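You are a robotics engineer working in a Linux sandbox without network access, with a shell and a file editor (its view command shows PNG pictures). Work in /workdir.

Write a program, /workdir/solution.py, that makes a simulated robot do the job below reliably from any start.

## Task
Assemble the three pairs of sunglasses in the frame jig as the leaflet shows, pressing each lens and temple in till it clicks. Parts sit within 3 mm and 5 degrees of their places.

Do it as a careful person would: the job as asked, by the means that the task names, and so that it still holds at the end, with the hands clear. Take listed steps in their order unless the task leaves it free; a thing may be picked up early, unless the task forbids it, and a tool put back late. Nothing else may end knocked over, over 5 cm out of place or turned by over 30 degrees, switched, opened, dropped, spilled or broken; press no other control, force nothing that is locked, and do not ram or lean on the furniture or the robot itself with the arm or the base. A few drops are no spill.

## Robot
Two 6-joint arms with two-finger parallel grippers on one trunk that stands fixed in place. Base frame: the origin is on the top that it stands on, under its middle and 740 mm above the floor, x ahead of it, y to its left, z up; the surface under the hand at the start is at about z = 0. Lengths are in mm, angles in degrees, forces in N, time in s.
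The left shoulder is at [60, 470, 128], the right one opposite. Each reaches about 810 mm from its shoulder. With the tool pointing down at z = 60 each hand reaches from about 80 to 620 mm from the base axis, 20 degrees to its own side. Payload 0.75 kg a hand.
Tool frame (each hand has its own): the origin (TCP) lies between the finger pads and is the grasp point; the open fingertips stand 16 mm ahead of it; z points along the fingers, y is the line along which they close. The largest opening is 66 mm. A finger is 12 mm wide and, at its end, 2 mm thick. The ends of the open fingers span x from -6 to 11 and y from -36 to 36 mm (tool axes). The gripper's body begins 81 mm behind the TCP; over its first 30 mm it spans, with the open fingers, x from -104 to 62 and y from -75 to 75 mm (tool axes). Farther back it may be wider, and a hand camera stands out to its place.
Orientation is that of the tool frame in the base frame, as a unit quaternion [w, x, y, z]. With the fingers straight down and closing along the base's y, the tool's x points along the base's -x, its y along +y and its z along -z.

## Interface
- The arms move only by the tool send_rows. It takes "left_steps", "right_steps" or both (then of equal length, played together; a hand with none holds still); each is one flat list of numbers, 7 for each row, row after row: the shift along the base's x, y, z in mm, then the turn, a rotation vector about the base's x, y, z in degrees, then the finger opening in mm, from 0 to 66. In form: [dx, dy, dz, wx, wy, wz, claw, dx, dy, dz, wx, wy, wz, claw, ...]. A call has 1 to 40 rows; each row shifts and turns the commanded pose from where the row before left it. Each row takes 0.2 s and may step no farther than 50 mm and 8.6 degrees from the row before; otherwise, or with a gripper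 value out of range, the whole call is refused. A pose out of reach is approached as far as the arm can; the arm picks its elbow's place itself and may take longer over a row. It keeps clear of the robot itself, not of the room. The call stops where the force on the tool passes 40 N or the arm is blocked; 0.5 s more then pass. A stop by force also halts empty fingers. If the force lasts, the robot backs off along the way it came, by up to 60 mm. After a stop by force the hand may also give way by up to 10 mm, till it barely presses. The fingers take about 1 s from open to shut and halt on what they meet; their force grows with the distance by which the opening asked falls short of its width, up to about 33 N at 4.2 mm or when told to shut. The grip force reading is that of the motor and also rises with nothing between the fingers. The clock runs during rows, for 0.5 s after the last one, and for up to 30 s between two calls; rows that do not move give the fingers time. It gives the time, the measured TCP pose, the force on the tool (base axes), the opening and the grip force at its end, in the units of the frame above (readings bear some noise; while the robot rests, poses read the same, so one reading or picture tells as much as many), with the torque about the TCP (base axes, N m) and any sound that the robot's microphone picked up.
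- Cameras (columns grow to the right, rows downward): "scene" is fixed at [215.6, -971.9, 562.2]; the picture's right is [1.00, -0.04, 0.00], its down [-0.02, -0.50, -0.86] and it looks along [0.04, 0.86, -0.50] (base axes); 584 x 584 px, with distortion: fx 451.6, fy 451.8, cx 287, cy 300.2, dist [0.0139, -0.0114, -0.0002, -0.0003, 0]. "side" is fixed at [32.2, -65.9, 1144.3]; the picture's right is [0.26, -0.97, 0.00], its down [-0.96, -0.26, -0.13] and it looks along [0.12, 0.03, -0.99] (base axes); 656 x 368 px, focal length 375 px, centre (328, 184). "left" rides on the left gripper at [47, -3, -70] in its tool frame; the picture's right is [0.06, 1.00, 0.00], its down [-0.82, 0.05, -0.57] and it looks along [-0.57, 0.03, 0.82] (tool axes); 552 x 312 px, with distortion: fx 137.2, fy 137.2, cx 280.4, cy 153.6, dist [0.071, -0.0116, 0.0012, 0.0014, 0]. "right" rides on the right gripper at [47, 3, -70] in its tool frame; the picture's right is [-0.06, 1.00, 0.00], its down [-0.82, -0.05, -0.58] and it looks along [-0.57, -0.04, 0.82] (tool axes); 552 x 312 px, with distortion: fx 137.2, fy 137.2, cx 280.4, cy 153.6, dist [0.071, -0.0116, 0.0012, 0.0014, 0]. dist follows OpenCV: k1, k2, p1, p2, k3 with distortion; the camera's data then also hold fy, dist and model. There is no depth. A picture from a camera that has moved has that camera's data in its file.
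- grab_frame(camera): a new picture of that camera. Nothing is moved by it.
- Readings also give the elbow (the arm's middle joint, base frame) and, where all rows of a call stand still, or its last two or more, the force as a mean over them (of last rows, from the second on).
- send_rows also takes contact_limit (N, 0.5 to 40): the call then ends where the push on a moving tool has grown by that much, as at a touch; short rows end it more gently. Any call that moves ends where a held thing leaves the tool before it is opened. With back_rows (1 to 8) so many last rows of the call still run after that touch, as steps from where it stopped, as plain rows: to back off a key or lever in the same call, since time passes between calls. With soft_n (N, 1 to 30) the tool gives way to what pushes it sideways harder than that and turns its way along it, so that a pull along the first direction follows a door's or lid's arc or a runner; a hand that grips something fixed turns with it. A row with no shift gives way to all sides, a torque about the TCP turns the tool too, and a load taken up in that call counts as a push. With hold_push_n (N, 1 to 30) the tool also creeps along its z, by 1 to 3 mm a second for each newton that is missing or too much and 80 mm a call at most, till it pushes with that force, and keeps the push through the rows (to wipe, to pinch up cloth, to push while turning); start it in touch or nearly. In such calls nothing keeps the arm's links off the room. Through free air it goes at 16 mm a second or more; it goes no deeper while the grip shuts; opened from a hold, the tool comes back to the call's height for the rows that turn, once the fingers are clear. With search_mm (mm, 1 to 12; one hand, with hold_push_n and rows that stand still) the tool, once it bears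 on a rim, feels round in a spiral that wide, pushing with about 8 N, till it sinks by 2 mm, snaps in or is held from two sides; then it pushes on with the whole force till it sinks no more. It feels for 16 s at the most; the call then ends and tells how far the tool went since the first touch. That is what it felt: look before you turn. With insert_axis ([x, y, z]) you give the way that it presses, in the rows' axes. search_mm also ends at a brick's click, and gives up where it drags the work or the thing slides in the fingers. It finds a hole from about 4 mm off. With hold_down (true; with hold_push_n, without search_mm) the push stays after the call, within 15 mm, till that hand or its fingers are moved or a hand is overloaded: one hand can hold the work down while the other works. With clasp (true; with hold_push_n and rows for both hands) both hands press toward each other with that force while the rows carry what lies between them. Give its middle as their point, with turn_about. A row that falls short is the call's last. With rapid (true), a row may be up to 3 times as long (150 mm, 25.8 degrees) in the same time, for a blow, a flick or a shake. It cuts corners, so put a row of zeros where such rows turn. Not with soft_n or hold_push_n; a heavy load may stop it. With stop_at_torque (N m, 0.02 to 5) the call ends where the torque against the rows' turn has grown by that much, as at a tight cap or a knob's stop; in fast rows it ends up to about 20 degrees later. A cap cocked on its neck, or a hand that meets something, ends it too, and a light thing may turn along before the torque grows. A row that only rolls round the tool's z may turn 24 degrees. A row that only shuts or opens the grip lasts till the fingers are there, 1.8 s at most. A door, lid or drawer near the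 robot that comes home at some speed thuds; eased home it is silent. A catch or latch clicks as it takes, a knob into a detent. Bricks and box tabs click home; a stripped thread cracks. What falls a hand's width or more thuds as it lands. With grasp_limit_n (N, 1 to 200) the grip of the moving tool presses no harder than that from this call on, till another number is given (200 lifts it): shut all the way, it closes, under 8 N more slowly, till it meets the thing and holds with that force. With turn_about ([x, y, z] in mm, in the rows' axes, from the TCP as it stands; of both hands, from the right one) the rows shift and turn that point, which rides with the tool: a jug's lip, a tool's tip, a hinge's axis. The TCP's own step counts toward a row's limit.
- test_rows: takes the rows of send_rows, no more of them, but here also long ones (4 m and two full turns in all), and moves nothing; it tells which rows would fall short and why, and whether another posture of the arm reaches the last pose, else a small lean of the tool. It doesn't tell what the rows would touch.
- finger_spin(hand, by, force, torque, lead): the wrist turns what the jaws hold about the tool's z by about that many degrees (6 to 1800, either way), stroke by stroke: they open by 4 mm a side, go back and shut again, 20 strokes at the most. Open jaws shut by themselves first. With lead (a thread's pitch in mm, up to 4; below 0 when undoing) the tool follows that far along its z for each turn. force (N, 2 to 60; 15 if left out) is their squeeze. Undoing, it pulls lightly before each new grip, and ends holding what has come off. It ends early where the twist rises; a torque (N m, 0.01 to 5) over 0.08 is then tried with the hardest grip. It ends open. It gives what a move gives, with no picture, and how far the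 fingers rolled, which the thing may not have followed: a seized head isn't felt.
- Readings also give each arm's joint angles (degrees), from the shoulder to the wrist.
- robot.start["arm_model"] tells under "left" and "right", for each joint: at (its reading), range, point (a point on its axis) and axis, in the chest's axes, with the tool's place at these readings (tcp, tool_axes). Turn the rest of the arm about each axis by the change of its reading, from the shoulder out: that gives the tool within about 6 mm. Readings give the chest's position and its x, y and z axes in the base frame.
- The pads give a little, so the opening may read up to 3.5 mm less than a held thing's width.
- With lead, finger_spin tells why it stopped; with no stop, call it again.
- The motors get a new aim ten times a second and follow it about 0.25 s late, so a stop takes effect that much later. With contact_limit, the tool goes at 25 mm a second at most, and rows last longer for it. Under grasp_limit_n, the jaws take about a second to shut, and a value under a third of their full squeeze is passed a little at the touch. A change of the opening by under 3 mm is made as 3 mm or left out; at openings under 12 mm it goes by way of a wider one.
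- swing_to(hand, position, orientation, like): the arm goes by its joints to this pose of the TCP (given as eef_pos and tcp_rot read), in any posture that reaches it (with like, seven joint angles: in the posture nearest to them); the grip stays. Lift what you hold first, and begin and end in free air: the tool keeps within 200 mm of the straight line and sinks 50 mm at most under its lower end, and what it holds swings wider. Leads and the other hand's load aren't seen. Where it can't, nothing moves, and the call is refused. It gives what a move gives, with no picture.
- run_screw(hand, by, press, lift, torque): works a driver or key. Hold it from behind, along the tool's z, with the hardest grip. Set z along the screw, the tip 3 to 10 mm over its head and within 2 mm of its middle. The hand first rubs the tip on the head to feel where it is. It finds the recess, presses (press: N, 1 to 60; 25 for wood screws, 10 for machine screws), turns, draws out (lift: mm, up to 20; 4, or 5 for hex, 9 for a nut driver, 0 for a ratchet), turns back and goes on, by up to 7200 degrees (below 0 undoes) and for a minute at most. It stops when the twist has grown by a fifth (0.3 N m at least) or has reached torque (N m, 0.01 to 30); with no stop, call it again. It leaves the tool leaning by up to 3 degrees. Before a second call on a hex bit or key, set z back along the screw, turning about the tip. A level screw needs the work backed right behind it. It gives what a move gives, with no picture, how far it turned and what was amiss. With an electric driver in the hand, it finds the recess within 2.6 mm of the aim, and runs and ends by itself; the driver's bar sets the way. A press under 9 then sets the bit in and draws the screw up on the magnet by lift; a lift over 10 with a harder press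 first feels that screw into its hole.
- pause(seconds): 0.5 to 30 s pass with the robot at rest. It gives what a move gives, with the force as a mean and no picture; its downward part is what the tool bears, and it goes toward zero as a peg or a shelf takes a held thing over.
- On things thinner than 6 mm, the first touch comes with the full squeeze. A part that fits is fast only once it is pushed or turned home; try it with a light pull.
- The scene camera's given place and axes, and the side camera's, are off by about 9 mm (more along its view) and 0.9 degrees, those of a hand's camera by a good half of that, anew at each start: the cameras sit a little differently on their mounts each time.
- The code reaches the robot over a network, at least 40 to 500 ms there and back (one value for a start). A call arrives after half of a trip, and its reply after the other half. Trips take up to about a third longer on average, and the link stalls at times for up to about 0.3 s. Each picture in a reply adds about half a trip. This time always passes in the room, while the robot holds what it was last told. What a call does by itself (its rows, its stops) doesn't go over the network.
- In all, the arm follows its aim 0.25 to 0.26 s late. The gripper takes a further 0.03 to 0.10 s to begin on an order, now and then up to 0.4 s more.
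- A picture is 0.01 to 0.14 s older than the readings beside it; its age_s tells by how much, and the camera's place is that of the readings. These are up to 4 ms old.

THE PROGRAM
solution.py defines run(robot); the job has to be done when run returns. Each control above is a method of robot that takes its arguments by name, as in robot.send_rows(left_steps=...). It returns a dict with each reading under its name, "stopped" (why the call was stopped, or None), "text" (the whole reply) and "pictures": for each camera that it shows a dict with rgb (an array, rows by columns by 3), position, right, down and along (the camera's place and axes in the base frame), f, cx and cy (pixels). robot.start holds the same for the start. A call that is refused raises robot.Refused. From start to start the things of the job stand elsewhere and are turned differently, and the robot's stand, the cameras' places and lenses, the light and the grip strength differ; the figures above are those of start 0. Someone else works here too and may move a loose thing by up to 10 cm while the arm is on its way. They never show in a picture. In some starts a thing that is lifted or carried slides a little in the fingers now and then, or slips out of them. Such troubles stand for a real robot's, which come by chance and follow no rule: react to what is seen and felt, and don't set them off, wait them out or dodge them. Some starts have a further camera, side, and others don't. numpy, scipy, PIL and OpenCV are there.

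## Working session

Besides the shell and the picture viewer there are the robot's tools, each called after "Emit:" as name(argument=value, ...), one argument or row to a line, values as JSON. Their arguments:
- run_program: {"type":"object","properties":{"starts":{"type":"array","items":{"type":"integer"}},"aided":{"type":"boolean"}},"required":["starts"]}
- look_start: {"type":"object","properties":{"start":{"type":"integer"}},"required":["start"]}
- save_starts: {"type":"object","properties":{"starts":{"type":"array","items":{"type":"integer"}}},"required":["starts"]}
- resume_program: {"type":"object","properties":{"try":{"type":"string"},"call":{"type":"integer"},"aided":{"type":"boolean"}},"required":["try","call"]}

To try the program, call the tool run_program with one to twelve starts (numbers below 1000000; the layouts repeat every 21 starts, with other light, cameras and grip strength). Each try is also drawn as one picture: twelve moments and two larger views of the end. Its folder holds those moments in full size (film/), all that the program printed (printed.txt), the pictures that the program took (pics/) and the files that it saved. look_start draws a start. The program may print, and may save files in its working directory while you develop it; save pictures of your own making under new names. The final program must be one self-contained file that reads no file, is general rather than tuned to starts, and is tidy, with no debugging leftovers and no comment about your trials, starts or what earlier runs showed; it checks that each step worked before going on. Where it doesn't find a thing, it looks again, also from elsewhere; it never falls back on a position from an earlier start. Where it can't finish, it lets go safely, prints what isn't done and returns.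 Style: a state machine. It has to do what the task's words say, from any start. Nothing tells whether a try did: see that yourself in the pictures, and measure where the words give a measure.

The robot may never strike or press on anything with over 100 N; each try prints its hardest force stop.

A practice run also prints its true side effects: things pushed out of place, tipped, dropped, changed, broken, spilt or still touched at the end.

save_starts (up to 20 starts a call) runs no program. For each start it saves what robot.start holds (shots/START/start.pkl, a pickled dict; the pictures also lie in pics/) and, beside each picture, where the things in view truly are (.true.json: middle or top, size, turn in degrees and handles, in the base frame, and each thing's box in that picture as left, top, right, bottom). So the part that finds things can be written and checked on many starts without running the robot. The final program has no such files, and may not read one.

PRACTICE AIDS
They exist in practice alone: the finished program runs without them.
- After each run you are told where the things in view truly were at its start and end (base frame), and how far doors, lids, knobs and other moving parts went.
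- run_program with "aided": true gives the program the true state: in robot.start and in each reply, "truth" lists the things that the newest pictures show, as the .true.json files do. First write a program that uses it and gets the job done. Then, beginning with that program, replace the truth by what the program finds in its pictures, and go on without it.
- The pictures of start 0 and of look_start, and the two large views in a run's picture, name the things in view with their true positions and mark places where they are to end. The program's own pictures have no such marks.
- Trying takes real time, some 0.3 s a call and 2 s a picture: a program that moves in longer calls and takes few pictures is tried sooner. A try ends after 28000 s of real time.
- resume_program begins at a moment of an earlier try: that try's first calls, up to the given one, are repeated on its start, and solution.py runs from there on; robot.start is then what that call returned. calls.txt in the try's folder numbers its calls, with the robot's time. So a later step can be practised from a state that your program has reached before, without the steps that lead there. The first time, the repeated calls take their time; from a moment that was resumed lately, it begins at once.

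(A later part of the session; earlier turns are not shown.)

```bash
cd /workdir; cat runs/015*/dev.txt | cut -c1-200
```

```text
[168] inspect black pair's right lens [166, 168] 0.83 121 [-1.8  -0.02 -0.59  0.43 -0.07 -0.77] -> [  75.54 -236.71   22.91    0.43   -0.07   -0.66] [27.07 55.39 30.38]
[170] hover 170 0.99 51 [ 1.27  0.51  0.43 -0.03  0.01  0.29]
[180] down [ 0.55 -1.34 -1.99  0.    0.08  0.18] [-0.87 -1.05  0.49 -0.15  0.27 -0.12]
[181] shut 34.2 32.9 [ 0.4   1.52 -0.47  0.32 -0.11  0.12]
[183] in hand 183 0.98 48 34.2 [ 0.61 -0.89 -0.8  -1.49  0.1   2.05] sd [0.15 0.24 0.57 1.2  1.59 1.  ]
[185] front 185 0.9 135 [ 0.8  -0.71  0.14  0.2   0.03  0.05]
[198] settled [ 0.49 -0.47 -1.29 -0.38  0.21 -0.26]
[200] down [-0.45  0.58  2.37  0.13 -0.45  0.34]
[211] tip [0.92 0.27 1.05]
[212]   F 4 [-0.1  -0.01  0.1   0.08 -0.09  0.08] [-1.5, -1.6, 13.3] {}
[213]   F 8 [-0.09 -0.11 -0.1   0.16 -0.17 -0.01] [2.5, 7.0, 19.6] {}
[214]   F 12 [-0.09 -0.21 -0.1   0.16 -0.17 -0.01] [0.0, 2.2, 19.4] {}
[215]    >> t=340.9 None heard: snap
[215]   F 16 [-0.08 -0.51 -1.1   0.15 -0.17 -0.02] [3.4, 9.4, 26.5] {'heard': 'snap'}
[216]   F 20 [-0.08 -0.51 -1.1   0.16 -0.17  0.14] [1.1, 3.7, 26.7] {}
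[217]   F 24 [-0.18 -0.51 -1.1   0.16 -0.17  0.14] [5.1, 12.3, 36.5] {}
[218]   F 28 [-0.18 -0.61 -1.    0.16 -0.17  0.14] [1.0, 3.1, 33.7] {}
[219]    >> t=345.3 stopped in row 2 (right hand): the force on the tool passed its limit at 40 N (the readings are from after the stop); the commanded pose is now the measured one stops so far: 1, th
[219]   F 32 [ 1.73 -1.03 -1.02  0.24 -0.42  0.14] [0.2, -1.4, -0.4] {}
[220]    >> t=346.1 None stops so far: 1, the hardest at 40 N
[221]    >> t=348.0 None stops so far: 1, the hardest at 40 N
[222]    >> t=350.4 None stops so far: 1, the hardest at 40 N
[224]    >> t=353.3 None stops so far: 1, the hardest at 40 N
[226]    >> t=358.1 None stops so far: 1, the hardest at 40 N
[227] inspect black pair's left lens [225, 227] 0.79 120 [-1.87 -1.08 -0.85  0.05  0.18 -0.95] -> [  75.34 -163.78   22.65    0.06    0.18   -0.84] [26.42 53.56 29.05]
[228]    >> t=361.9 None stops so far: 1, the hardest at 40 N
[229] hover 229 0.85 53 [ 0.97  1.    0.65  0.03 -0.14  0.73]
[230]    >> t=363.8 None stops so far: 1, the hardest at 40 N
[231]    >> t=365.1 None stops so far: 1, the hardest at 40 N
[232]    >> t=366.4 None stops so far: 1, the hardest at 40 N
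[233]    >> t=367.7 None stops so far: 1, the hardest at 40 N
[234]    >> t=369.4 None stops so far: 1, the hardest at 40 N
[235]    >> t=370.7 None stops so far: 1, the hardest at 40 N
[236]    >> t=372.0 None stops so far: 1, the hardest at 40 N
[237]    >> t=373.3 None stops so far: 1, the hardest at 40 N
[238]    >> t=374.5 None stops so far: 1, the hardest at 40 N
[239]    >> t=375.8 None stops so far: 1, the hardest at 40 N
[239] down [ 0.3  -0.24 -0.76 -0.36  0.26 -0.1 ] [-0.17  1.28  0.31  0.04  0.33 -0.26]
[240]    >> t=378.1 None stops so far: 1, the hardest at 40 N
[240] shut 34.2 33.0 [-0.12 -1.47 -0.31 -0.05 -0.33 -0.14]
[241]    >> t=380.0 None stops so far: 1, the hardest at 40 N
[242] in hand 242 0.78 43 34.2 [ 0.74 -0.32 -0.59  0.44  0.79 -0.54] sd [0.19 0.46 1.13 1.89 2.02 1.64]
[243]    >> t=383.0 None stops so far: 1, the hardest at 40 N
[244] front 244 0.85 175 [ 0.57 -1.04  0.53 -0.25 -0.18  0.22]
[245]    >> t=385.1 None stops so far: 1, the hardest at 40 N
[246]    >> t=386.4 None stops so far: 1, the hardest at 40 N
[247]    >> t=387.6 None stops so far: 1, the hardest at 40 N
[248]    >> t=389.1 None stops so far: 1, the hardest at 40 N
[249]    >> t=390.4 None stops so far: 1, the hardest at 40 N
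[250]    >> t=391.6 None stops so far: 1, the hardest at 40 N
[251]    >> t=392.9 None stops so far: 1, the hardest at 40 N
[252]    >> t=394.1 None stops so far: 1, the hardest at 40 N
[253]    >> t=395.4 None stops so far: 1, the hardest at 40 N
[254]    >> t=396.7 None stops so far: 1, the hardest at 40 N
[255]    >> t=398.0 None stops so far: 1, the hardest at 40 N
[256]    >> t=399.2 None stops so far: 1, the hardest at 40 N
[257]    >> t=400.5 None stops so far: 1, the hardest at 40 N
[257] settled [-0.89  0.13 -0.57  0.1   0.09  0.16]
[259]    >> t=402.8 None stops so far: 1, the hardest at 40 N
[259] down [ 0.84 -0.15  2.57  0.22 -0.26 -0.35]
[261]    >> t=403.9 None stops so far: 1, the hardest at 40 N
[262]    >> t=405.6 None stops so far: 1, the hardest at 40 N
[263]    >> t=407.4 None stops so far: 1, the hardest at 40 N
[265]    >> t=409.9 None stops so far: 1, the hardest at 40 N
[266]    >> t=411.6 None stops so far: 1, the hardest at 40 N
[267]    >> t=412.9 None stops so far: 1, the hardest at 40 N
[268]    >> t=414.1 None stops so far: 1, the hardest at 40 N
[269]    >> t=415.4 None stops so far: 1, the hardest at 40 N
[270]    >> t=416.8 None stops so far: 1, the hardest at 40 N
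[270] tip [-0.65  1.09  0.57]
[271]    >> t=417.9 None stops so far: 1, the hardest at 40 N
[271]   F 4 [-0.09 -0.19 -0.17  0.33 -0.01  0.05] [5.9, 14.9, 17.9] {}
[272]    >> t=418.9 None stops so far: 1, the hardest at 40 N
[272]   F 8 [-0.09 -0.19 -0.17  0.33 -0.01  0.05] [0.8, 1.3, 16.2] {}
[273]    >> t=420.0 None heard: snap|stops so far: 1, the hardest at 40 N
[273]   F 12 [ 0.01 -0.39 -0.86  0.25  0.07  0.05] [0.6, 0.3, 19.6] {'heard': 'snap'}
[274]    >> t=421.1 None stops so far: 1, the hardest at 40 N
[274]   F 16 [-0.09 -0.49 -0.86  0.25  0.07  0.05] [6.6, 14.6, 26.7] {}
[275]    >> t=422.2 None stops so far: 1, the hardest at 40 N
[275]   F 20 [ 0.01 -0.49 -0.86  0.25  0.07 -0.11] [-2.2, -4.8, 24.7] {}
[276]    >> t=423.4 stopped in row 2 (right hand): the force on the tool passed its limit at 40 N (the readings are from after the stop); the commanded pose is now the measured one stops so far: 2, th
[276]   F 24 [-1.2  -0.58 -1.06  0.17  0.16  0.05] [-3.8, -9.3, -1.6] {}
[277]    >> t=424.3 None stops so far: 2, the hardest at 40 N
[278]    >> t=426.1 None stops so far: 2, the hardest at 40 N
[279]    >> t=428.6 None stops so far: 2, the hardest at 40 N
[281]    >> t=432.3 None stops so far: 2, the hardest at 40 N
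[283]    >> t=437.7 None stops so far: 2, the hardest at 40 N
[284] inspect brown pair's right lens [282, 284] 0.86 111 [-3.   -0.47 -0.82  0.    0.27 -0.29] -> [ -77.65 -237.45   22.68    0.      0.27   -0.19] [103.52  53.51  19.25]
[285]    >> t=442.2 None stops so far: 2, the hardest at 40 N
[286] hover 286 0.99 50 [ 2.51  1.07  0.65 -0.05  0.04  0.02]
[287]    >> t=444.5 None stops so far: 2, the hardest at 40 N
[288]    >> t=445.8 None stops so far: 2, the hardest at 40 N
[289]    >> t=447.1 None stops so far: 2, the hardest at 40 N
[290]    >> t=448.3 None stops so far: 2, the hardest at 40 N
[291]    >> t=450.0 None stops so far: 2, the hardest at 40 N
[292]    >> t=451.2 None stops so far: 2, the hardest at 40 N
[293]    >> t=452.5 None stops so far: 2, the hardest at 40 N
[294]    >> t=453.8 None stops so far: 2, the hardest at 40 N
[294] down [-0.44 -0.38 -1.06 -0.13  0.15  0.3 ] [ 0.24  0.11  0.2  -0.31 -0.14 -0.26]
[295]    >> t=456.0 None stops so far: 2, the hardest at 40 N
[295] shut 34.2 33.3 [ 0.08 -0.03  0.08  0.3  -0.17  0.17]
[296]    >> t=457.9 None stops so far: 2, the hardest at 40 N
[297] in hand 297 0.96 46 34.2 [ 0.49 -0.79 -0.24 -1.96 -1.9   0.99] sd [0.16 0.27 0.65 1.38 1.67 1.07]
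[298]    >> t=460.9 None stops so far: 2, the hardest at 40 N
[299] front 299 0.83 169 [ 0.82 -1.61  0.59  0.11 -0.06  0.02]
[300]    >> t=462.6 None stops so far: 2, the hardest at 40 N
[301]    >> t=463.9 None stops so far: 2, the hardest at 40 N
[302]    >> t=465.1 None stops so far: 2, the hardest at 40 N
[303]    >> t=466.4 None stops so far: 2, the hardest at 40 N
[304]    >> t=467.7 None stops so far: 2, the hardest at 40 N
[305]    >> t=468.9 None stops so far: 2, the hardest at 40 N
[306]    >> t=470.2 None stops so far: 2, the hardest at 40 N
[307]    >> t=471.5 None stops so far: 2, the hardest at 40 N
[308]    >> t=472.8 None stops so far: 2, the hardest at 40 N
[309]    >> t=474.1 None stops so far: 2, the hardest at 40 N
[310]    >> t=475.4 None stops so far: 2, the hardest at 40 N
[311]    >> t=476.6 None stops so far: 2, the hardest at 40 N
[312]    >> t=477.9 None stops so far: 2, the hardest at 40 N
[312] settled [ 0.13  1.51  0.25  0.79  0.1  -0.06]
[314]    >> t=480.0 None stops so far: 2, the hardest at 40 N
[314] down [-0.24  1.52  0.69  0.43 -0.2   0.02]
[316]    >> t=481.0 None stops so far: 2, the hardest at 40 N
[317]    >> t=482.8 None stops so far: 2, the hardest at 40 N
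[318]    >> t=484.6 None stops so far: 2, the hardest at 40 N
[320]    >> t=487.1 None stops so far: 2, the hardest at 40 N
[321]    >> t=489.1 None stops so far: 2, the hardest at 40 N
[322]    >> t=490.3 None stops so far: 2, the hardest at 40 N
[323]    >> t=491.6 None stops so far: 2, the hardest at 40 N
[324]    >> t=492.9 None stops so far: 2, the hardest at 40 N
[325]    >> t=494.7 None stops so far: 2, the hardest at 40 N
[325] tip [-0.84  0.72 -0.36]
[326]    >> t=495.8 None stops so far: 2, the hardest at 40 N
[326]   F 4 [-0.   -0.01 -0.12 -0.01 -0.16 -0.  ] [7.5, 13.0, 10.0] {}
[327]    >> t=496.8 None stops so far: 2, the hardest at 40 N
[327]   F 8 [-0.08 -0.1  -0.08  0.24 -0.09 -0.1 ] [2.3, 1.8, 10.0] {}
[328]    >> t=497.9 None stops so far: 2, the hardest at 40 N
[328]   F 12 [-0.28 -0.19 -0.06  0.25  0.07 -0.01] [5.5, 7.3, 11.9] {}
[329]    >> t=499.0 None stops so far: 2, the hardest at 40 N
[329]   F 16 [-0.27 -0.29 -0.26  0.32 -0.01 -0.1 ] [7.7, 12.4, 17.7] {}
[330]    >> t=500.0 None heard: snap|stops so far: 2, the hardest at 40 N
[330]   F 20 [-0.37 -0.59 -1.16  0.32 -0.01 -0.11] [8.0, 12.1, 18.7] {'heard': 'snap'}
[331]    >> t=501.1 None stops so far: 2, the hardest at 40 N
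[331]   F 24 [-0.37 -0.6  -1.06  0.4  -0.1  -0.04] [3.6, 4.8, 19.8] {}
[332]    >> t=502.2 None stops so far: 2, the hardest at 40 N
[332]   F 28 [-0.46 -0.7  -1.06  0.48 -0.18 -0.04] [11.9, 18.5, 28.3] {}
[333]    >> t=503.3 None stops so far: 2, the hardest at 40 N
[333]   F 32 [-0.46 -0.7  -1.06  0.48 -0.18 -0.04] [6.6, 9.0, 26.6] {}
[334]    >> t=504.5 stopped in row 2 (right hand): the force on the tool passed its limit at 40 N (the readings are from after the stop); the commanded pose is now the measured one stops so far: 3, th
[334]   F 36 [-1.57 -0.59 -0.94  0.48 -0.02 -0.04] [-2.4, -4.3, -1.2] {}
[335]    >> t=505.3 None stops so far: 3, the hardest at 40 N
[336]    >> t=507.2 None stops so far: 3, the hardest at 40 N
[337]    >> t=509.6 None stops so far: 3, the hardest at 40 N
[338] cpu 5.2 t 509.6
```

```bash
cd /workdir; ls; wc -l src/*.py p_exp.py p_common.py harness.py lib.py
```

```text
G.pkl
__pycache__
al_005_start20.pkl
al_005_start5.pkl
ba.py
cal.pkl
dev.py
fing.pkl
fing1.py
fing2.py
fing3.py
fing4.py
fing80.pkl
fingx.pkl
front.pkl
geo.py
harness.py
jig3.py
jigmap.pkl
jigmap.py
jigmap2.py
kin1.py
lens.pkl
lib.py
m_front.py
m_lens.py
m_temple.py
mk.py
p1.py
p2.py
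p3.py
p4.py
p5.py
p6.py
p7.py
p_common.py
p_exp.py
pics
runs
shots
solution.py
src
start0
t1.py
t10.py
t11.py
t12.py
t13.py
t14.py
t15.py
t16.py
t17.py
t2.py
t3.py
t4.py
t5.py
t6.py
t7.py
t8.py
t9.py
temple.pkl
util.py
v
views.pkl
  134 src/a_geometry.py
  148 src/b_models.py
  288 src/c_vision.py
  206 src/d_arm.py
   86 src/e_calibration.py
  124 src/f_room.py
  144 src/g_finding.py
   64 src/h_handling.py
   79 p_exp.py
   31 p_common.py
   27 harness.py
   50 lib.py
 1381 total
```

```bash
cd /workdir; cat src/a_geometry.py src/b_models.py
```

```text
import copy
import itertools

import cv2
import numpy as np
from scipy.optimize import least_squares
from scipy.spatial import cKDTree
from scipy.spatial.transform import Rotation


# ---------------------------------------------------------------- poses (mm, degrees)

def frame(rotation=np.eye(3), position=(0, 0, 0)):
    pose = np.eye(4)
    pose[:3, :3], pose[:3, 3] = rotation, position
    return pose


def shift(x=0.0, y=0.0, z=0.0):
    return frame(position=(x, y, z))


def turn(axis, angle):
    c, s = np.cos(np.radians(angle)), np.sin(np.radians(angle))
    j, k = (axis + 1) % 3, (axis + 2) % 3
    pose = np.eye(4)
    pose[j, j], pose[j, k], pose[k, j], pose[k, k] = c, -s, s, c
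    return pose


def rx(angle):
    return turn(0, angle)


def ry(angle):
    return turn(1, angle)


def rz(angle):
    return turn(2, angle)


def inverse(pose):
    return frame(pose[:3, :3].T, -pose[:3, :3].T @ pose[:3, 3])


def carry(pose, points):
    return np.asarray(points, float) @ pose[:3, :3].T + pose[:3, 3]


def nudged(pose, step):
    """The pose shifted by step[:3] and turned by step[3:] about its own origin, in outer axes."""
    spin = cv2.Rodrigues(np.radians(np.asarray(step[3:6], float)))[0]
    return frame(spin @ pose[:3, :3], pose[:3, 3] + step[:3])


def difference(goal, pose):
    """The step with which nudged() takes pose to goal."""
    spin = Rotation.from_matrix(goal[:3, :3] @ pose[:3, :3].T).as_rotvec(degrees=True)
    return np.r_[goal[:3, 3] - pose[:3, 3], spin]


def heading(vector):
    return np.degrees(np.arctan2(vector[1], vector[0]))


def norm(vectors):
    return np.linalg.norm(vectors, axis=-1)


def unit(vectors):
    return vectors / np.maximum(norm(vectors)[..., None], 1e-9)


def box(xs, ys, zs):
    return np.array(list(itertools.product(xs, ys, zs)), float)


def information(*spreads):
    return np.diag(1 / np.square(np.array(spreads, float)))


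# ---------------------------------------------------------------- arm kinematics

UPPER_ARM, ELBOW_OFFSET, FOREARM, HAND = 300.0, 60.0, 300.0, 199.8
JOINT_LOW = np.array([-170, -98, 14, -165, 12, -168.0])
JOINT_HIGH = np.array([170, 66, 170, 165, 121, 168.0])
DOWN = ry(180)
FLANGE = ry(90)


def links(shoulder, q):
    """Frames at the elbow, the wrist and the tool."""
    elbow = frame(position=shoulder) @ rz(q[0]) @ ry(q[1]) @ shift(ELBOW_OFFSET, 0, UPPER_ARM)
    wrist = elbow @ ry(q[2] - 90) @ shift(FOREARM) @ rx(q[3]) @ ry(q[4]) @ rx(q[5])
    return elbow, wrist, wrist @ shift(HAND) @ FLANGE


def forward(shoulder, q):
    return links(shoulder, q)[2]


def backward(shoulder, pose):
    """Joint angles for a tool pose, elbow up and wrist bent down; None out of reach."""
    wrist = pose[:3, 3] - HAND * pose[:3, 2] - shoulder
    upper, span = np.hypot(UPPER_ARM, ELBOW_OFFSET), norm(wrist)
    if not 20 < span < upper + FOREARM:
        return None
    crank = np.degrees(np.arctan2(ELBOW_OFFSET, UPPER_ARM))
    at_shoulder = np.degrees(np.arccos((upper**2 + span**2 - FOREARM**2) / (2 * upper * span)))
    at_elbow = np.degrees(np.arccos((upper**2 + FOREARM**2 - span**2) / (2 * upper * FOREARM)))
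    q1 = heading(wrist)
    q2 = heading([wrist[2], norm(wrist[:2])]) - at_shoulder - crank
    q3 = 180 - at_elbow + crank
    m = (rz(q1) @ ry(q2 + q3 - 90))[:3, :3].T @ pose[:3, :3] @ FLANGE[:3, :3].T
    q5 = np.degrees(np.arccos(np.clip(m[0, 0], -1, 1)))
    return np.array([q1, q2, q3, heading([-m[2, 0], m[1, 0]]), q5, heading([m[0, 2], m[0, 1]])])


def jacobian(shoulder, q):
    """Shift (mm) and turn (degrees) of the tool for a degree of each joint."""
    pose = forward(shoulder, q)
    return np.array([difference(forward(shoulder, q + 0.001 * step), pose) for step in np.eye(6)]).T / 0.001


def between(start, goal, count):
    """Poses evenly spaced on the straight way, the goal included."""
    step = difference(goal, start)
    return [nudged(start, step * k / count) for k in range(1, count + 1)]


def steps_needed(start, goal, length, angle):
    step = difference(goal, start)
    return int(np.ceil(max(norm(step[:3]) / length, norm(step[3:]) / angle, 1e-6)))
# ---------------------------------------------------------------- shapes of the things

def oval(harmonics, angles):
    """Points of a closed curve given by the Fourier terms of its radius."""
    radius = harmonics[0] + sum(c * np.cos(k * angles) + s * np.sin(k * angles)
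                                for k, (c, s) in enumerate(harmonics[1:], 1))
    return np.c_[radius * np.cos(angles), radius * np.sin(angles)]


def level(points, height):
    return np.c_[points, np.full(len(points), height)]


def prism(profile, ys):
    """Corners of an (x, z) profile drawn out along y."""
    return np.array([(x, y, z) for y in ys for x, z in profile], float)


def tube(sections):
    """Convex pieces between a row of cross-sections."""
    return [np.r_[a, b] for a, b in zip(sections, sections[1:])]


def mirrored(pieces, side):
    return [piece * [1, side, 1] for piece in pieces]


def skin(xs, ys, zs, spacing):
    """Points on the faces of a box."""
    points = box(*[np.linspace(a, b, int(np.ceil((b - a) / spacing)) + 1) for a, b in (xs, ys, zs)])
    return points[((points == points.min(0)) | (points == points.max(0))).any(1)]


# The jig's frame: origin at mat level under the middle station, x towards the fronts' top edge.
JIG_TOP, EYE_CENTRE = 12.0, 34.5
STATIONS = {"red": 80.0, "brown": 0.0, "black": -80.0}
LENS_COLOURS = {"red": "grey", "brown": "orange", "black": "green"}
PRINTED_EYE = (27.67, (0, 0.72), (-2.32, -0.37), (-1.57, 0.01), (-0.89, 0.01), (0.47, -0.12), (0.28, 0.08), (0.1, 0))
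JIG_PLATE = box((-125.3, 122.7), (-97, 97), (0, JIG_TOP))
SEATS = [box((station - 1, station + 23), (65 * side, 78 * side), (JIG_TOP, 20))
         for station in STATIONS.values() for side in (1, -1)]

POST_TOP, POSTS = 23.3, box((-76, 0, 76), (-37, 37), [0])
TRAY = [box((-105, 105), (-68, 68), (0, 6))] + [box((-10, 10), (-10, 10), (6, POST_TOP)) + post for post in POSTS]
REST = [box((-115, 115), (-80, 80), (0, 6.5))] + [box((-108, 108), (y - 3.5, y + 3.5), (6, 18)) for y in (-58, -11, 11, 58)]
HOLDER = [box((-100, 100), (-40, 40), (0, 34))]
LEAFLET, LEAFLET_LEAN = [box((0, 60), (-210, 210), (0, 290))], 22.0
TRUNK = [box((-80, 62), (-62, 62), (0, 40)), box((-80, 35), (-35, 35), (0, 700))]
PEDESTAL = [box((-200, 102), (-102, 102), (0, 14)), box((-60, 60), (-60, 60), (0, 170))]


def printed_lines():
    angles = np.linspace(0, 2 * np.pi, 44, endpoint=False)
    ring, ahead = oval(PRINTED_EYE, angles), oval(PRINTED_EYE, angles + 0.01)
    points, tangents = [], []
    for station, side in itertools.product(STATIONS.values(), (-1, 1)):
        points.append(level((ring + [station, EYE_CENTRE]) * [1, side], JIG_TOP))
        tangents.append(level(unit(ahead - ring) * [1, side], 0))
    return np.concatenate(points), np.concatenate(tangents)


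# A front lies on its face, its left eye at +y. A lens has the axes of its front.
EYE = (20.08, (-0.6, 0.71), (-2.73, -0.43), (-1.29, -0.03), (-0.74, 0.12), (0.55, -0.14), (0.44, 0.08), (0.14, 0))
AROUND = np.linspace(0, 2 * np.pi, 29)
RIM_TOP, LENS_THICKNESS, SOCKET_MOUTH = 5.7, 2.5, np.array([10.9, 66.4, 11.8])


def eye_ring(outward):
    """The edge of the left eye's opening, moved outward by some millimetres."""
    normals = unit(oval(EYE, AROUND + 0.01) - oval(EYE, AROUND - 0.01))[:, ::-1] * [1, -1]
    return oval(EYE, AROUND) + normals * np.reshape(outward, (-1, 1))


def front_pieces():
    wall = 6.46 + 0.98 * np.cos(AROUND) + 0.28 * np.cos(2 * AROUND) - 0.19 * np.cos(3 * AROUND)
    profile = [(0, 0.7), (0.9, 0), (wall - 1, 0), (wall, 3.1), (wall, 4.8),
               (wall - 0.85, RIM_TOP), (1.8, RIM_TOP), (0, 2.4)]
    rim = np.stack([level(eye_ring(outward) + [0, EYE_CENTRE], z) for outward, z in profile], 1)
    bridge = [prism([(x + 3 * np.cos(a), 3 + 3.6 * np.sin(a)) for a in np.radians(np.arange(0, 360, 45))], [y])
              for x, y in ((11.2, 0), (10.9, 4), (9.5, 9.5))]
    hinge = [box((5.6, 16.2), (62.5, 70.3), (0, SOCKET_MOUTH[2])), box((5.6, 16.2), (60, 62.5), (0, 6.5))]
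    nose_pad = np.array([(-4.9, 8.9, 10.5), (-9.1, 12.2, 8.3), (-0.5, 6.9, 7.3), (-9, 9.8, 7.5), (0, 9.5, 5), (-15, 14, 5)])
    half = tube(rim) + tube(bridge) + hinge + [nose_pad]
    return half + mirrored(half, -1)


def front_spine():
    half = np.r_[level(eye_ring(3.3)[1:] + [0, EYE_CENTRE], 3), [(11, 2.5, 3), (11, 66.5, 3), (11, 66.5, 8)]]
    return np.r_[half, half * [1, -1, 1]]


def lens_pieces(side):
    ring = eye_ring(0.6)
    return mirrored([np.r_[level(ring, 0), level(ring, LENS_THICKNESS)]], side)


def lens_spine(side):
    return level(np.r_[eye_ring(-3)[1:], 0.65 * eye_ring(0)[1::2]] * [1, side], 1.2)


# A temple stands on its plug, its hook towards -x. Knots of the right one: x, y, z, half width, half thickness.
TEMPLE = np.array([(0, 0, 12, 4.2, 1.6), (0, 0, 35, 3.8, 1.6), (0, 0, 60, 3.3, 1.5), (0.4, 1, 82, 2.8, 1.4),
                   (-0.5, 2.1, 94, 2.65, 1.35), (-4.1, 3.4, 105, 2.55, 1.4), (-8.9, 4.3, 113.5, 2.9, 1.5),
                   (-13.8, 5.2, 120, 3.35, 1.5), (-24.6, 7, 132.5, 3.95, 1.7), (-32.9, 8.9, 142, 3.7, 1.8)])
PLUG_LENGTH = 6.0


def temple_pieces(side):
    across = unit(np.gradient(TEMPLE[:, :3] * [1, 0, 1], axis=0))[:, ::-1] * [1, 0, -1]
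    octagon = [(1, 0.45), (0.7, 1), (-0.7, 1), (-1, 0.45), (-1, -0.45), (-0.7, -1), (0.7, -1), (1, -0.45)]
    arm = np.stack([TEMPLE[:, :3] + u * across * TEMPLE[:, 3:4] + v * TEMPLE[:, 4:] * [0, 1, 0] for u, v in octagon], 1)
    metal = [box((-2.8, 2.8), (-1.3, 1.3), (0, PLUG_LENGTH)), box((-4.3, 4.3), (-2.3, 2.3), (PLUG_LENGTH, 12))]
    return mirrored(metal + tube(arm), -side)


def temple_spine(side):
    heights = np.arange(2, 143, 3.5)
    return np.stack([np.interp(heights, np.r_[0, TEMPLE[:, 2]], np.r_[0, TEMPLE[:, k]]) for k in range(3)], 1) * [1, -side, 1]


# The hand, in the tool's frame.
FINGERTIP, SHUT_OVERLAP, PAD_MIDDLE = 16.9, 2.1, 3.6
FINGER = [
    np.r_[box((-1.44, 8.58), (-0.13, 1.82), [FINGERTIP]),
          [(-31.2, 8.29, -65.8), (13.2, 8.29, -65.8), (18.7, 23.92, -33.7), (-15.4, 23.92, -29.8), (14.6, 23.92, -65.8)]],
    prism([(17.7, -58.7), (21.2, -58.0), (23.9, -56.4), (25.4, -54.8), (26.5, -52.9), (27.1, -50.8),
           (27.4, -48.3), (26.9, -45.5), (25.4, -42.5), (16.6, -33.2)], (12, 26.51)),
    box((-0.4, 19.6), (12, 26.51), (-71.8, -54.8)),
]
FINGER_SKIN = np.r_[
    np.concatenate([skin((-1.5 - 0.36 * back, 8.6 + 0.2 * back), (0.1 * back, 1.8 + 0.47 * back),
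                         (FINGERTIP - back,) * 2, 3.5 + 0.2 * back) for back in (0, 3, 7, 12, 18, 26, 35, 45)]),
    skin((-31, 28), (8, 27), (-70, -38), 16), skin((-26, 26), (0, 42), (-84, -68), 18)]
HAND_BOXES = [((-30, 30), (-75, 75), (-111, -81)), ((30, 62), (-14, 14), (-96, -64)),
              ((-106, -52), (-23, 23), (-145, -95)), ((-52, -30), (-18, 18), (-145, -111)),
              ((-30, 30), (-30, 30), (-222, -111))]
HAND_SKIN = np.concatenate([skin(*limits, 16) for limits in HAND_BOXES])
FOREARM_SKIN = skin((40, FOREARM), (-32, 32), (-25, 25), 26)


def fingers(opening):
    half = (opening if opening > 0.3 else -SHUT_OVERLAP) / 2
    return [(piece + [0, half, 0]) * [1, side, 1] for side in (1, -1) for piece in FINGER]


def finger_skin(opening):
    half = FINGER_SKIN + [0, opening / 2, 0]
    return np.r_[half, half * [1, -1, 1]]
```

```bash
cd /workdir; cat src/c_vision.py
```

```text
# ---------------------------------------------------------------- pictures

def whole(image):
    """Mask of all of a picture but its border."""
    return np.pad(np.ones((image.shape[0] - 4, image.shape[1] - 4), np.uint8), 2)


class Shot:
    """A picture with its lens; pose is the camera's best known pose in the base frame."""

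    def __init__(self, picture):
        self.rgb = np.asarray(picture["rgb"], np.float32)
        self.focal = np.array([picture["f"], picture.get("fy", picture["f"])])
        self.centre = np.array([picture["cx"], picture["cy"]])
        self.distortion = np.array(picture.get("dist", np.zeros(5)), float)
        u, _, v = np.linalg.svd(np.array([picture[k] for k in ("right", "down", "along")]).T)
        self.pose = frame(u @ v, picture["position"])
        self.free = whole(self.rgb)

    def flat(self, points):
        """Points on the ideal picture plane at distance 1."""
        local = (points - self.pose[:3, 3]) @ self.pose[:3, :3]
        return local[..., :2] / np.maximum(local[..., 2:], 1.0)

    def bend(self, flat):
        k1, k2, p1, p2, k3 = self.distortion
        x, y = np.clip(flat[..., 0], -30, 30), np.clip(flat[..., 1], -30, 30)
        r2 = np.minimum(x * x + y * y, 5.0)
        gain = 1 + r2 * (k1 + r2 * (k2 + r2 * k3))
        bent = np.stack([x * gain + 2 * p1 * x * y + p2 * (r2 + 2 * x * x),
                         y * gain + 2 * p2 * x * y + p1 * (r2 + 2 * y * y)], -1)
        return bent * self.focal + self.centre

    def pixels(self, points):
        return self.bend(self.flat(points))

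    def sample(self, pixels, image=None):
        """Values at a two-dimensional array of pixels."""
        image = self.rgb if image is None else image
        return cv2.remap(image, pixels.astype(np.float32), None, cv2.INTER_LINEAR)

    def sees(self, pixels, mask=None):
        mask = self.free if mask is None else mask
        column = np.clip(np.rint(pixels[..., 0]), 0, mask.shape[1] - 1).astype(int)
        row = np.clip(np.rint(pixels[..., 1]), 0, mask.shape[0] - 1).astype(int)
        return mask[row, column] > 0

    def cover(self, pieces, pose, margin=0):
        """Mask of the pixels that convex pieces cover."""
        mask = np.zeros_like(self.free)
        steps = np.linspace(0, 1, 4, endpoint=False)[:, None]
        for piece in pieces:
            flat = np.clip(self.flat(carry(pose, piece)), -30, 30).astype(np.float32)
            hull = cv2.convexHull(flat)[:, 0]
            rim = hull[:, None] + steps * (np.roll(hull, -1, 0) - hull)[:, None]
            cv2.fillPoly(mask, [np.rint(self.bend(rim.reshape(-1, 2))).astype(np.int32)], 1)
        return cv2.dilate(mask, np.ones((2 * margin + 1,) * 2, np.uint8))


def greenness(rgb):
    return rgb[..., 1] - 0.65 * rgb[..., 0] - 0.35 * rgb[..., 2]


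def is_mat(rgb):
    return greenness(rgb) > 0.2 * rgb[..., 1] + 4


# ---------------------------------------------------------------- fitting models to pictures

def outline_edges(shot, pieces, corners, spacing):
    """Places on the outline of a union of convex pieces: two corners each and the first one's share."""
    flat = (np.clip(shot.flat(corners), -4, 4) * shot.focal).astype(np.float32)
    low = flat.min(0) - 3
    canvas = np.zeros(np.ceil(2 * (flat.max(0) + 3 - low))[::-1].astype(int), np.uint8)
    starts, ends, first = [], [], 0
    for piece in pieces:
        hull = first + cv2.convexHull(flat[first:first + len(piece)], returnPoints=False)[:, 0]
        cv2.fillConvexPoly(canvas, np.rint(32 * (flat[hull] - low)).astype(np.int32), 1, shift=4)
        starts.append(hull)
        ends.append(np.roll(hull, -1))
        first += len(piece)
    starts, ends = np.concatenate(starts), np.concatenate(ends)
    marks = np.cumsum(norm(flat[ends] - flat[starts])) / spacing
    places = np.arange(0.5, marks[-1])
    edge = np.searchsorted(marks, places)
    share = ((marks[edge] - places) / np.diff(marks, prepend=0)[edge])[:, None]
    a, b = starts[edge], ends[edge]
    along = unit(flat[b] - flat[a])
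    beside = share * flat[a] + (1 - share) * flat[b] + 1.3 * along[:, ::-1] * [1, -1]
    column, row = np.rint(2 * (beside - low)).astype(int).T
    keep = (canvas[row, column] == 0) & (np.abs(flat[np.c_[a, b]]).max((1, 2)) < 3.9 * shot.focal[0])
    return a[keep], b[keep], share[keep]


def silhouette(shot, pieces, pose, spacing=3.0):
    """Points on the outline of a union of convex pieces, with tangents that run clockwise."""
    corners = carry(pose, np.concatenate(pieces))
    a, b, share = outline_edges(shot, pieces, corners, spacing)
    return share * corners[a] + (1 - share) * corners[b], unit(corners[b] - corners[a])


def search_lines(shot, points, tangents, kind, reach, mask=None):
    """Candidate edges on short lines across an outline: their offsets (pixels) and strengths.

    Kinds: a "dark" thing on any ground, a "pale" thing on the mat, a thin printed "line".
    """
    pixels = shot.pixels(points)
    slopes = np.stack([shot.pixels(points + 0.1 * axis) - pixels for axis in np.eye(3)], -1) * 10
    along = unit(np.einsum("nij,nj->ni", slopes, tangents))
    across = along[:, ::-1] * [1, -1]
    keep = shot.sees(pixels + 2 * across, mask) & shot.sees(pixels - 2 * across, mask)
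    points, pixels, slopes, along, across = (a[keep] for a in (points, pixels, slopes, along, across))
    if len(points) == 0:
        return None
    offsets = np.arange(-reach - 3, reach + 3.1, 0.5)
    lines = pixels[:, None] + offsets[:, None] * across[:, None]
    colours = sum(shot.sample(lines + side * along[:, None]) for side in (-1, 0, 1)) / 3
    colours = cv2.GaussianBlur(colours, (7, 1), 1.0)
    light = colours[..., 1]
    if kind == "line":
        flanks = np.minimum(light[:, :-8], light[:, 8:])
        signal = (light[:, :-8] + light[:, 8:] - 2 * light[:, 4:-4]) / (flanks + 20) / 0.06
        signal = signal * (flanks > light[:, 4:-4]) * ~is_mat(colours[:, 4:-4])
    else:
        green, on_mat = greenness(colours), is_mat(colours[:, 8:])
        signal = (green[:, 5:-3] - green[:, 3:-5]) / (0.12 * np.maximum(green[:, 8:], 0) + 1.5) * on_mat
        if kind == "dark":
            signal += (light[:, 5:-3] - light[:, 3:-5]) / (0.1 * light[:, 8:] + 3) * ~on_mat
    before, middle, after = signal[:, :-2], signal[:, 1:-1], signal[:, 2:]
    peak = (middle > before) & (middle >= after) & (middle > 0.4) & shot.sees(lines[:, 5:-5], mask)
    fine = 0.25 * (after - before) / np.maximum(2 * middle - before - after, 1e-6)
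    strength = np.where(peak, middle**2 / (middle**2 + 1), 0)
    return points, np.einsum("ni,nij->nj", across, slopes), offsets[5:-5] + peak * fine, strength


class Model:
    """A rigid thing: convex pieces with an outline of some kind, and printed lines."""

    def __init__(self, pieces, kind="dark", lines=None, spacing=3.0):
        self.pieces, self.kind, self.lines, self.spacing = pieces, kind, lines, spacing

    def observe(self, shot, pose, reach, mask=None):
        """Groups of search lines, each with whether its outline may look swollen by blur."""
        outline = silhouette(shot, self.pieces, pose, self.spacing)
        groups = [(search_lines(shot, *outline, self.kind, reach, mask), 1.0)]
        if self.lines is not None:
            points, tangents = carry(pose, self.lines[0]), self.lines[1] @ pose[:3, :3].T
            groups.append((search_lines(shot, points, tangents, "line", reach, mask), 0.0))
        return [(*group, swells) for group, swells in groups if group is not None]


class Fit:
    def __init__(self, pose, score=0.0, count=0, certainty=np.zeros((6, 6))):
        self.pose, self.score, self.count, self.certainty = pose, score, count, certainty


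def fit(observe, pose, prior, widths=(4, 2, 1, 0.7), centre=None):
    """Pose at which a model's outline lies on the pictures' edges, drawn towards a prior.

    observe(pose, reach) gives the groups of search lines; widths (pixels) go from coarse to fine.
    The score is the share of the outline that found an edge.
    """
    centre = pose if centre is None else centre
    result = Fit(pose)
    for width in widths:
        groups = observe(pose, np.ceil(2.2 * width + 0.4))
        if sum(len(group[0]) for group in groups) < 8:
            return Fit(pose)
        points, slopes, offsets, strength = (np.concatenate([g[k] for g in groups]) for k in range(4))
        swelling = np.concatenate([np.tile(g[4] * row, (len(g[0]), 1))
                                   for g, row in zip(groups, np.eye(len(groups)))])
        jacobian = np.c_[slopes, np.radians(np.cross(points - pose[:3, 3], slopes)), swelling]
        pull = np.eye(jacobian.shape[1]) * 30
        pull[:6, :6] = prior
        goal = np.r_[difference(centre, pose), np.zeros(len(groups))]
        step = np.zeros(len(goal))
        for _ in range(5):
            near = strength * np.exp(-0.5 * ((offsets - (jacobian @ step)[:, None]) / width) ** 2)
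            total = near.sum(1)
            target = (near * offsets).sum(1) / (total + 1e-9)
            found = total / (total + 0.15)
            weighted = jacobian.T * (found / width**2)
            normal = weighted @ jacobian
            step = np.linalg.solve(normal + pull, weighted @ target + pull @ goal)
        pose = nudged(pose, step)
        result = Fit(pose, float(np.minimum(found / 0.8, 1).mean()), len(points), normal[:6, :6])
    return result


# ---------------------------------------------------------------- searching in views from above

class Chart:
    """A level grid of cells on which pictures are laid out as if seen from straight above."""

    def __init__(self, xs, ys, cell):
        self.cell = cell
        self.grid = np.stack(np.meshgrid(np.arange(*xs, cell), np.arange(*ys, cell), indexing="ij"), -1)

    def points(self, height):
        return np.dstack([self.grid, np.full(self.grid.shape[:2], height)])

    def view(self, shot, height, image=None):
        """The picture's values at the cells, and which cells it shows."""
        pixels = shot.pixels(self.points(height))
        return shot.sample(pixels, image), shot.sees(pixels)

    def sweep(self, layers, stamps, yaws):
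        """Best score and its yaw at each cell; each layer has a stamp of points and weights."""
        best, best_yaw = np.full(self.grid.shape[:2], -np.inf), np.zeros(self.grid.shape[:2])
        for yaw in yaws:
            total = 0
            for layer, (points, weights) in zip(layers, stamps):
                cells = np.rint(points @ rz(yaw)[:2, :2].T / self.cell).astype(int)
                reach = np.abs(cells).max(0)
                kernel = np.zeros(2 * reach + 1, np.float32)
                np.add.at(kernel, tuple((cells + reach).T), weights)
                total = total + cv2.filter2D(np.float32(layer), -1, kernel, borderType=cv2.BORDER_CONSTANT)
            best, best_yaw = np.maximum(best, total), np.where(total > best, yaw, best_yaw)
        return best, best_yaw

    def peaks(self, score, yaw, count, apart):
        """The highest peaks, each as its score and a pose on the mat."""
        size = 2 * int(apart / self.cell) + 1
        rows, columns = np.nonzero(score >= cv2.dilate(score, np.ones((size, size), np.uint8)))
        order = np.argsort(-score[rows, columns])[:count]
        return [(score[r, c], shift(*self.grid[r, c]) @ rz(yaw[r, c])) for r, c in zip(rows[order], columns[order])]


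def edge_stamp(corners, band):
    """Stamp of a rectangle: plus just inside its edges, minus just outside."""
    low, high = corners[:, :2].min(0), corners[:, :2].max(0)
    points = box(*[np.arange(a - band, b + band, 1.5) for a, b in zip(low, high)], [0])[:, :2]
    depth = np.minimum(points - low, high - points).min(1)
    rim = np.abs(depth) < band
    return points[rim], np.sign(depth[rim]) / rim.sum()


def paleness(rgb):
    """1 on the white and grey fixtures, -1 on the mat, 0 on the rest."""
    mat = is_mat(rgb)
    return np.where(mat, -1.0, (rgb.min(-1) > 100) * 1.0)


def find_fingers(shot, opening):
    """Coarse shift of the fingers from their nominal place before the camera, by the edges of their tips."""
    points, tangents = silhouette(shot, fingers(opening), np.eye(4), 2.5)
    near_tip = (points[:, 2] > -12) | ((points[:, 0] < -2) & (points[:, 2] > -25))
    points, tangents = points[near_tip], tangents[near_tip]
    across = 1.3 * unit(np.cross(tangents, points - shot.pose[:3, 3]))
    light = np.log(cv2.GaussianBlur(shot.rgb[..., 1], None, 1.2) + 10)
    sideways = np.arange(-16, 16.1, 1.6)
    shifts = box(sideways, sideways, np.arange(-30, 30.1, 2.0)) @ shot.pose[:3, :3].T
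    moved = points + shifts[:, None]
    contrast = shot.sample(shot.pixels(moved + across), light) - shot.sample(shot.pixels(moved - across), light)
    return shift(*shifts[np.clip(contrast, -0.4, 0.4).sum(1).argmax()])


def fit_fingers(shots, pose):
    """Pose of the fingers in pictures whose poses are given in the tool's frame."""
    def observe(pose, reach):
        groups = []
        for shot in shots:
            points, tangents = silhouette(shot, fingers(shot.opening), pose, 4.0)
            blade = points[:, 2] - pose[2, 3] > -53
            groups.append(search_lines(shot, points[blade], tangents[blade], "dark", reach))
        return [(*group, 1.0) for group in groups if group is not None]
    return fit(observe, pose, information(5, 5, 5, 0.6, 0.6, 0.6), (5, 4, 3, 2, 1, 0.7, 0.7), np.eye(4))


def fit_jig(shot, guess):
    return fit(lambda pose, reach: JIG.observe(shot, pose, reach), guess,
               information(15, 15, 12, 3, 3, 4), (4, 3, 2, 1.5, 1, 0.7))


def find_jig(shot):
    """Fit of the jig anywhere in a picture."""
    chart = Chart((-280, 320), (-400, 400), 3.0)
    rgb, seen = chart.view(shot, JIG_TOP + 3)
    blue = (rgb[..., 2] - rgb[..., 0] > 0.35 * rgb[..., 2] + 5) & (rgb[..., 2] > 1.1 * rgb[..., 1])
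    seats = np.concatenate([box(station + np.arange(-1, 24, 3), side * np.arange(66, 79, 3), [0])[:, :2]
                            for station in STATIONS.values() for side in (-1, 1)])
    score, yaw = chart.sweep([paleness(rgb) * seen, blue & seen],
                             [edge_stamp(JIG_PLATE, 12), (seats, 1.5 / len(seats))], np.arange(-24, 25, 2))
    fits = [fit_jig(shot, guess) for _, guess in chart.peaks(score, yaw, 2, 30)]
    return max(fits, key=lambda found: found.score * (found.count > 150))


JIG = Model([JIG_PLATE], "pale", printed_lines(), 6.0)
```

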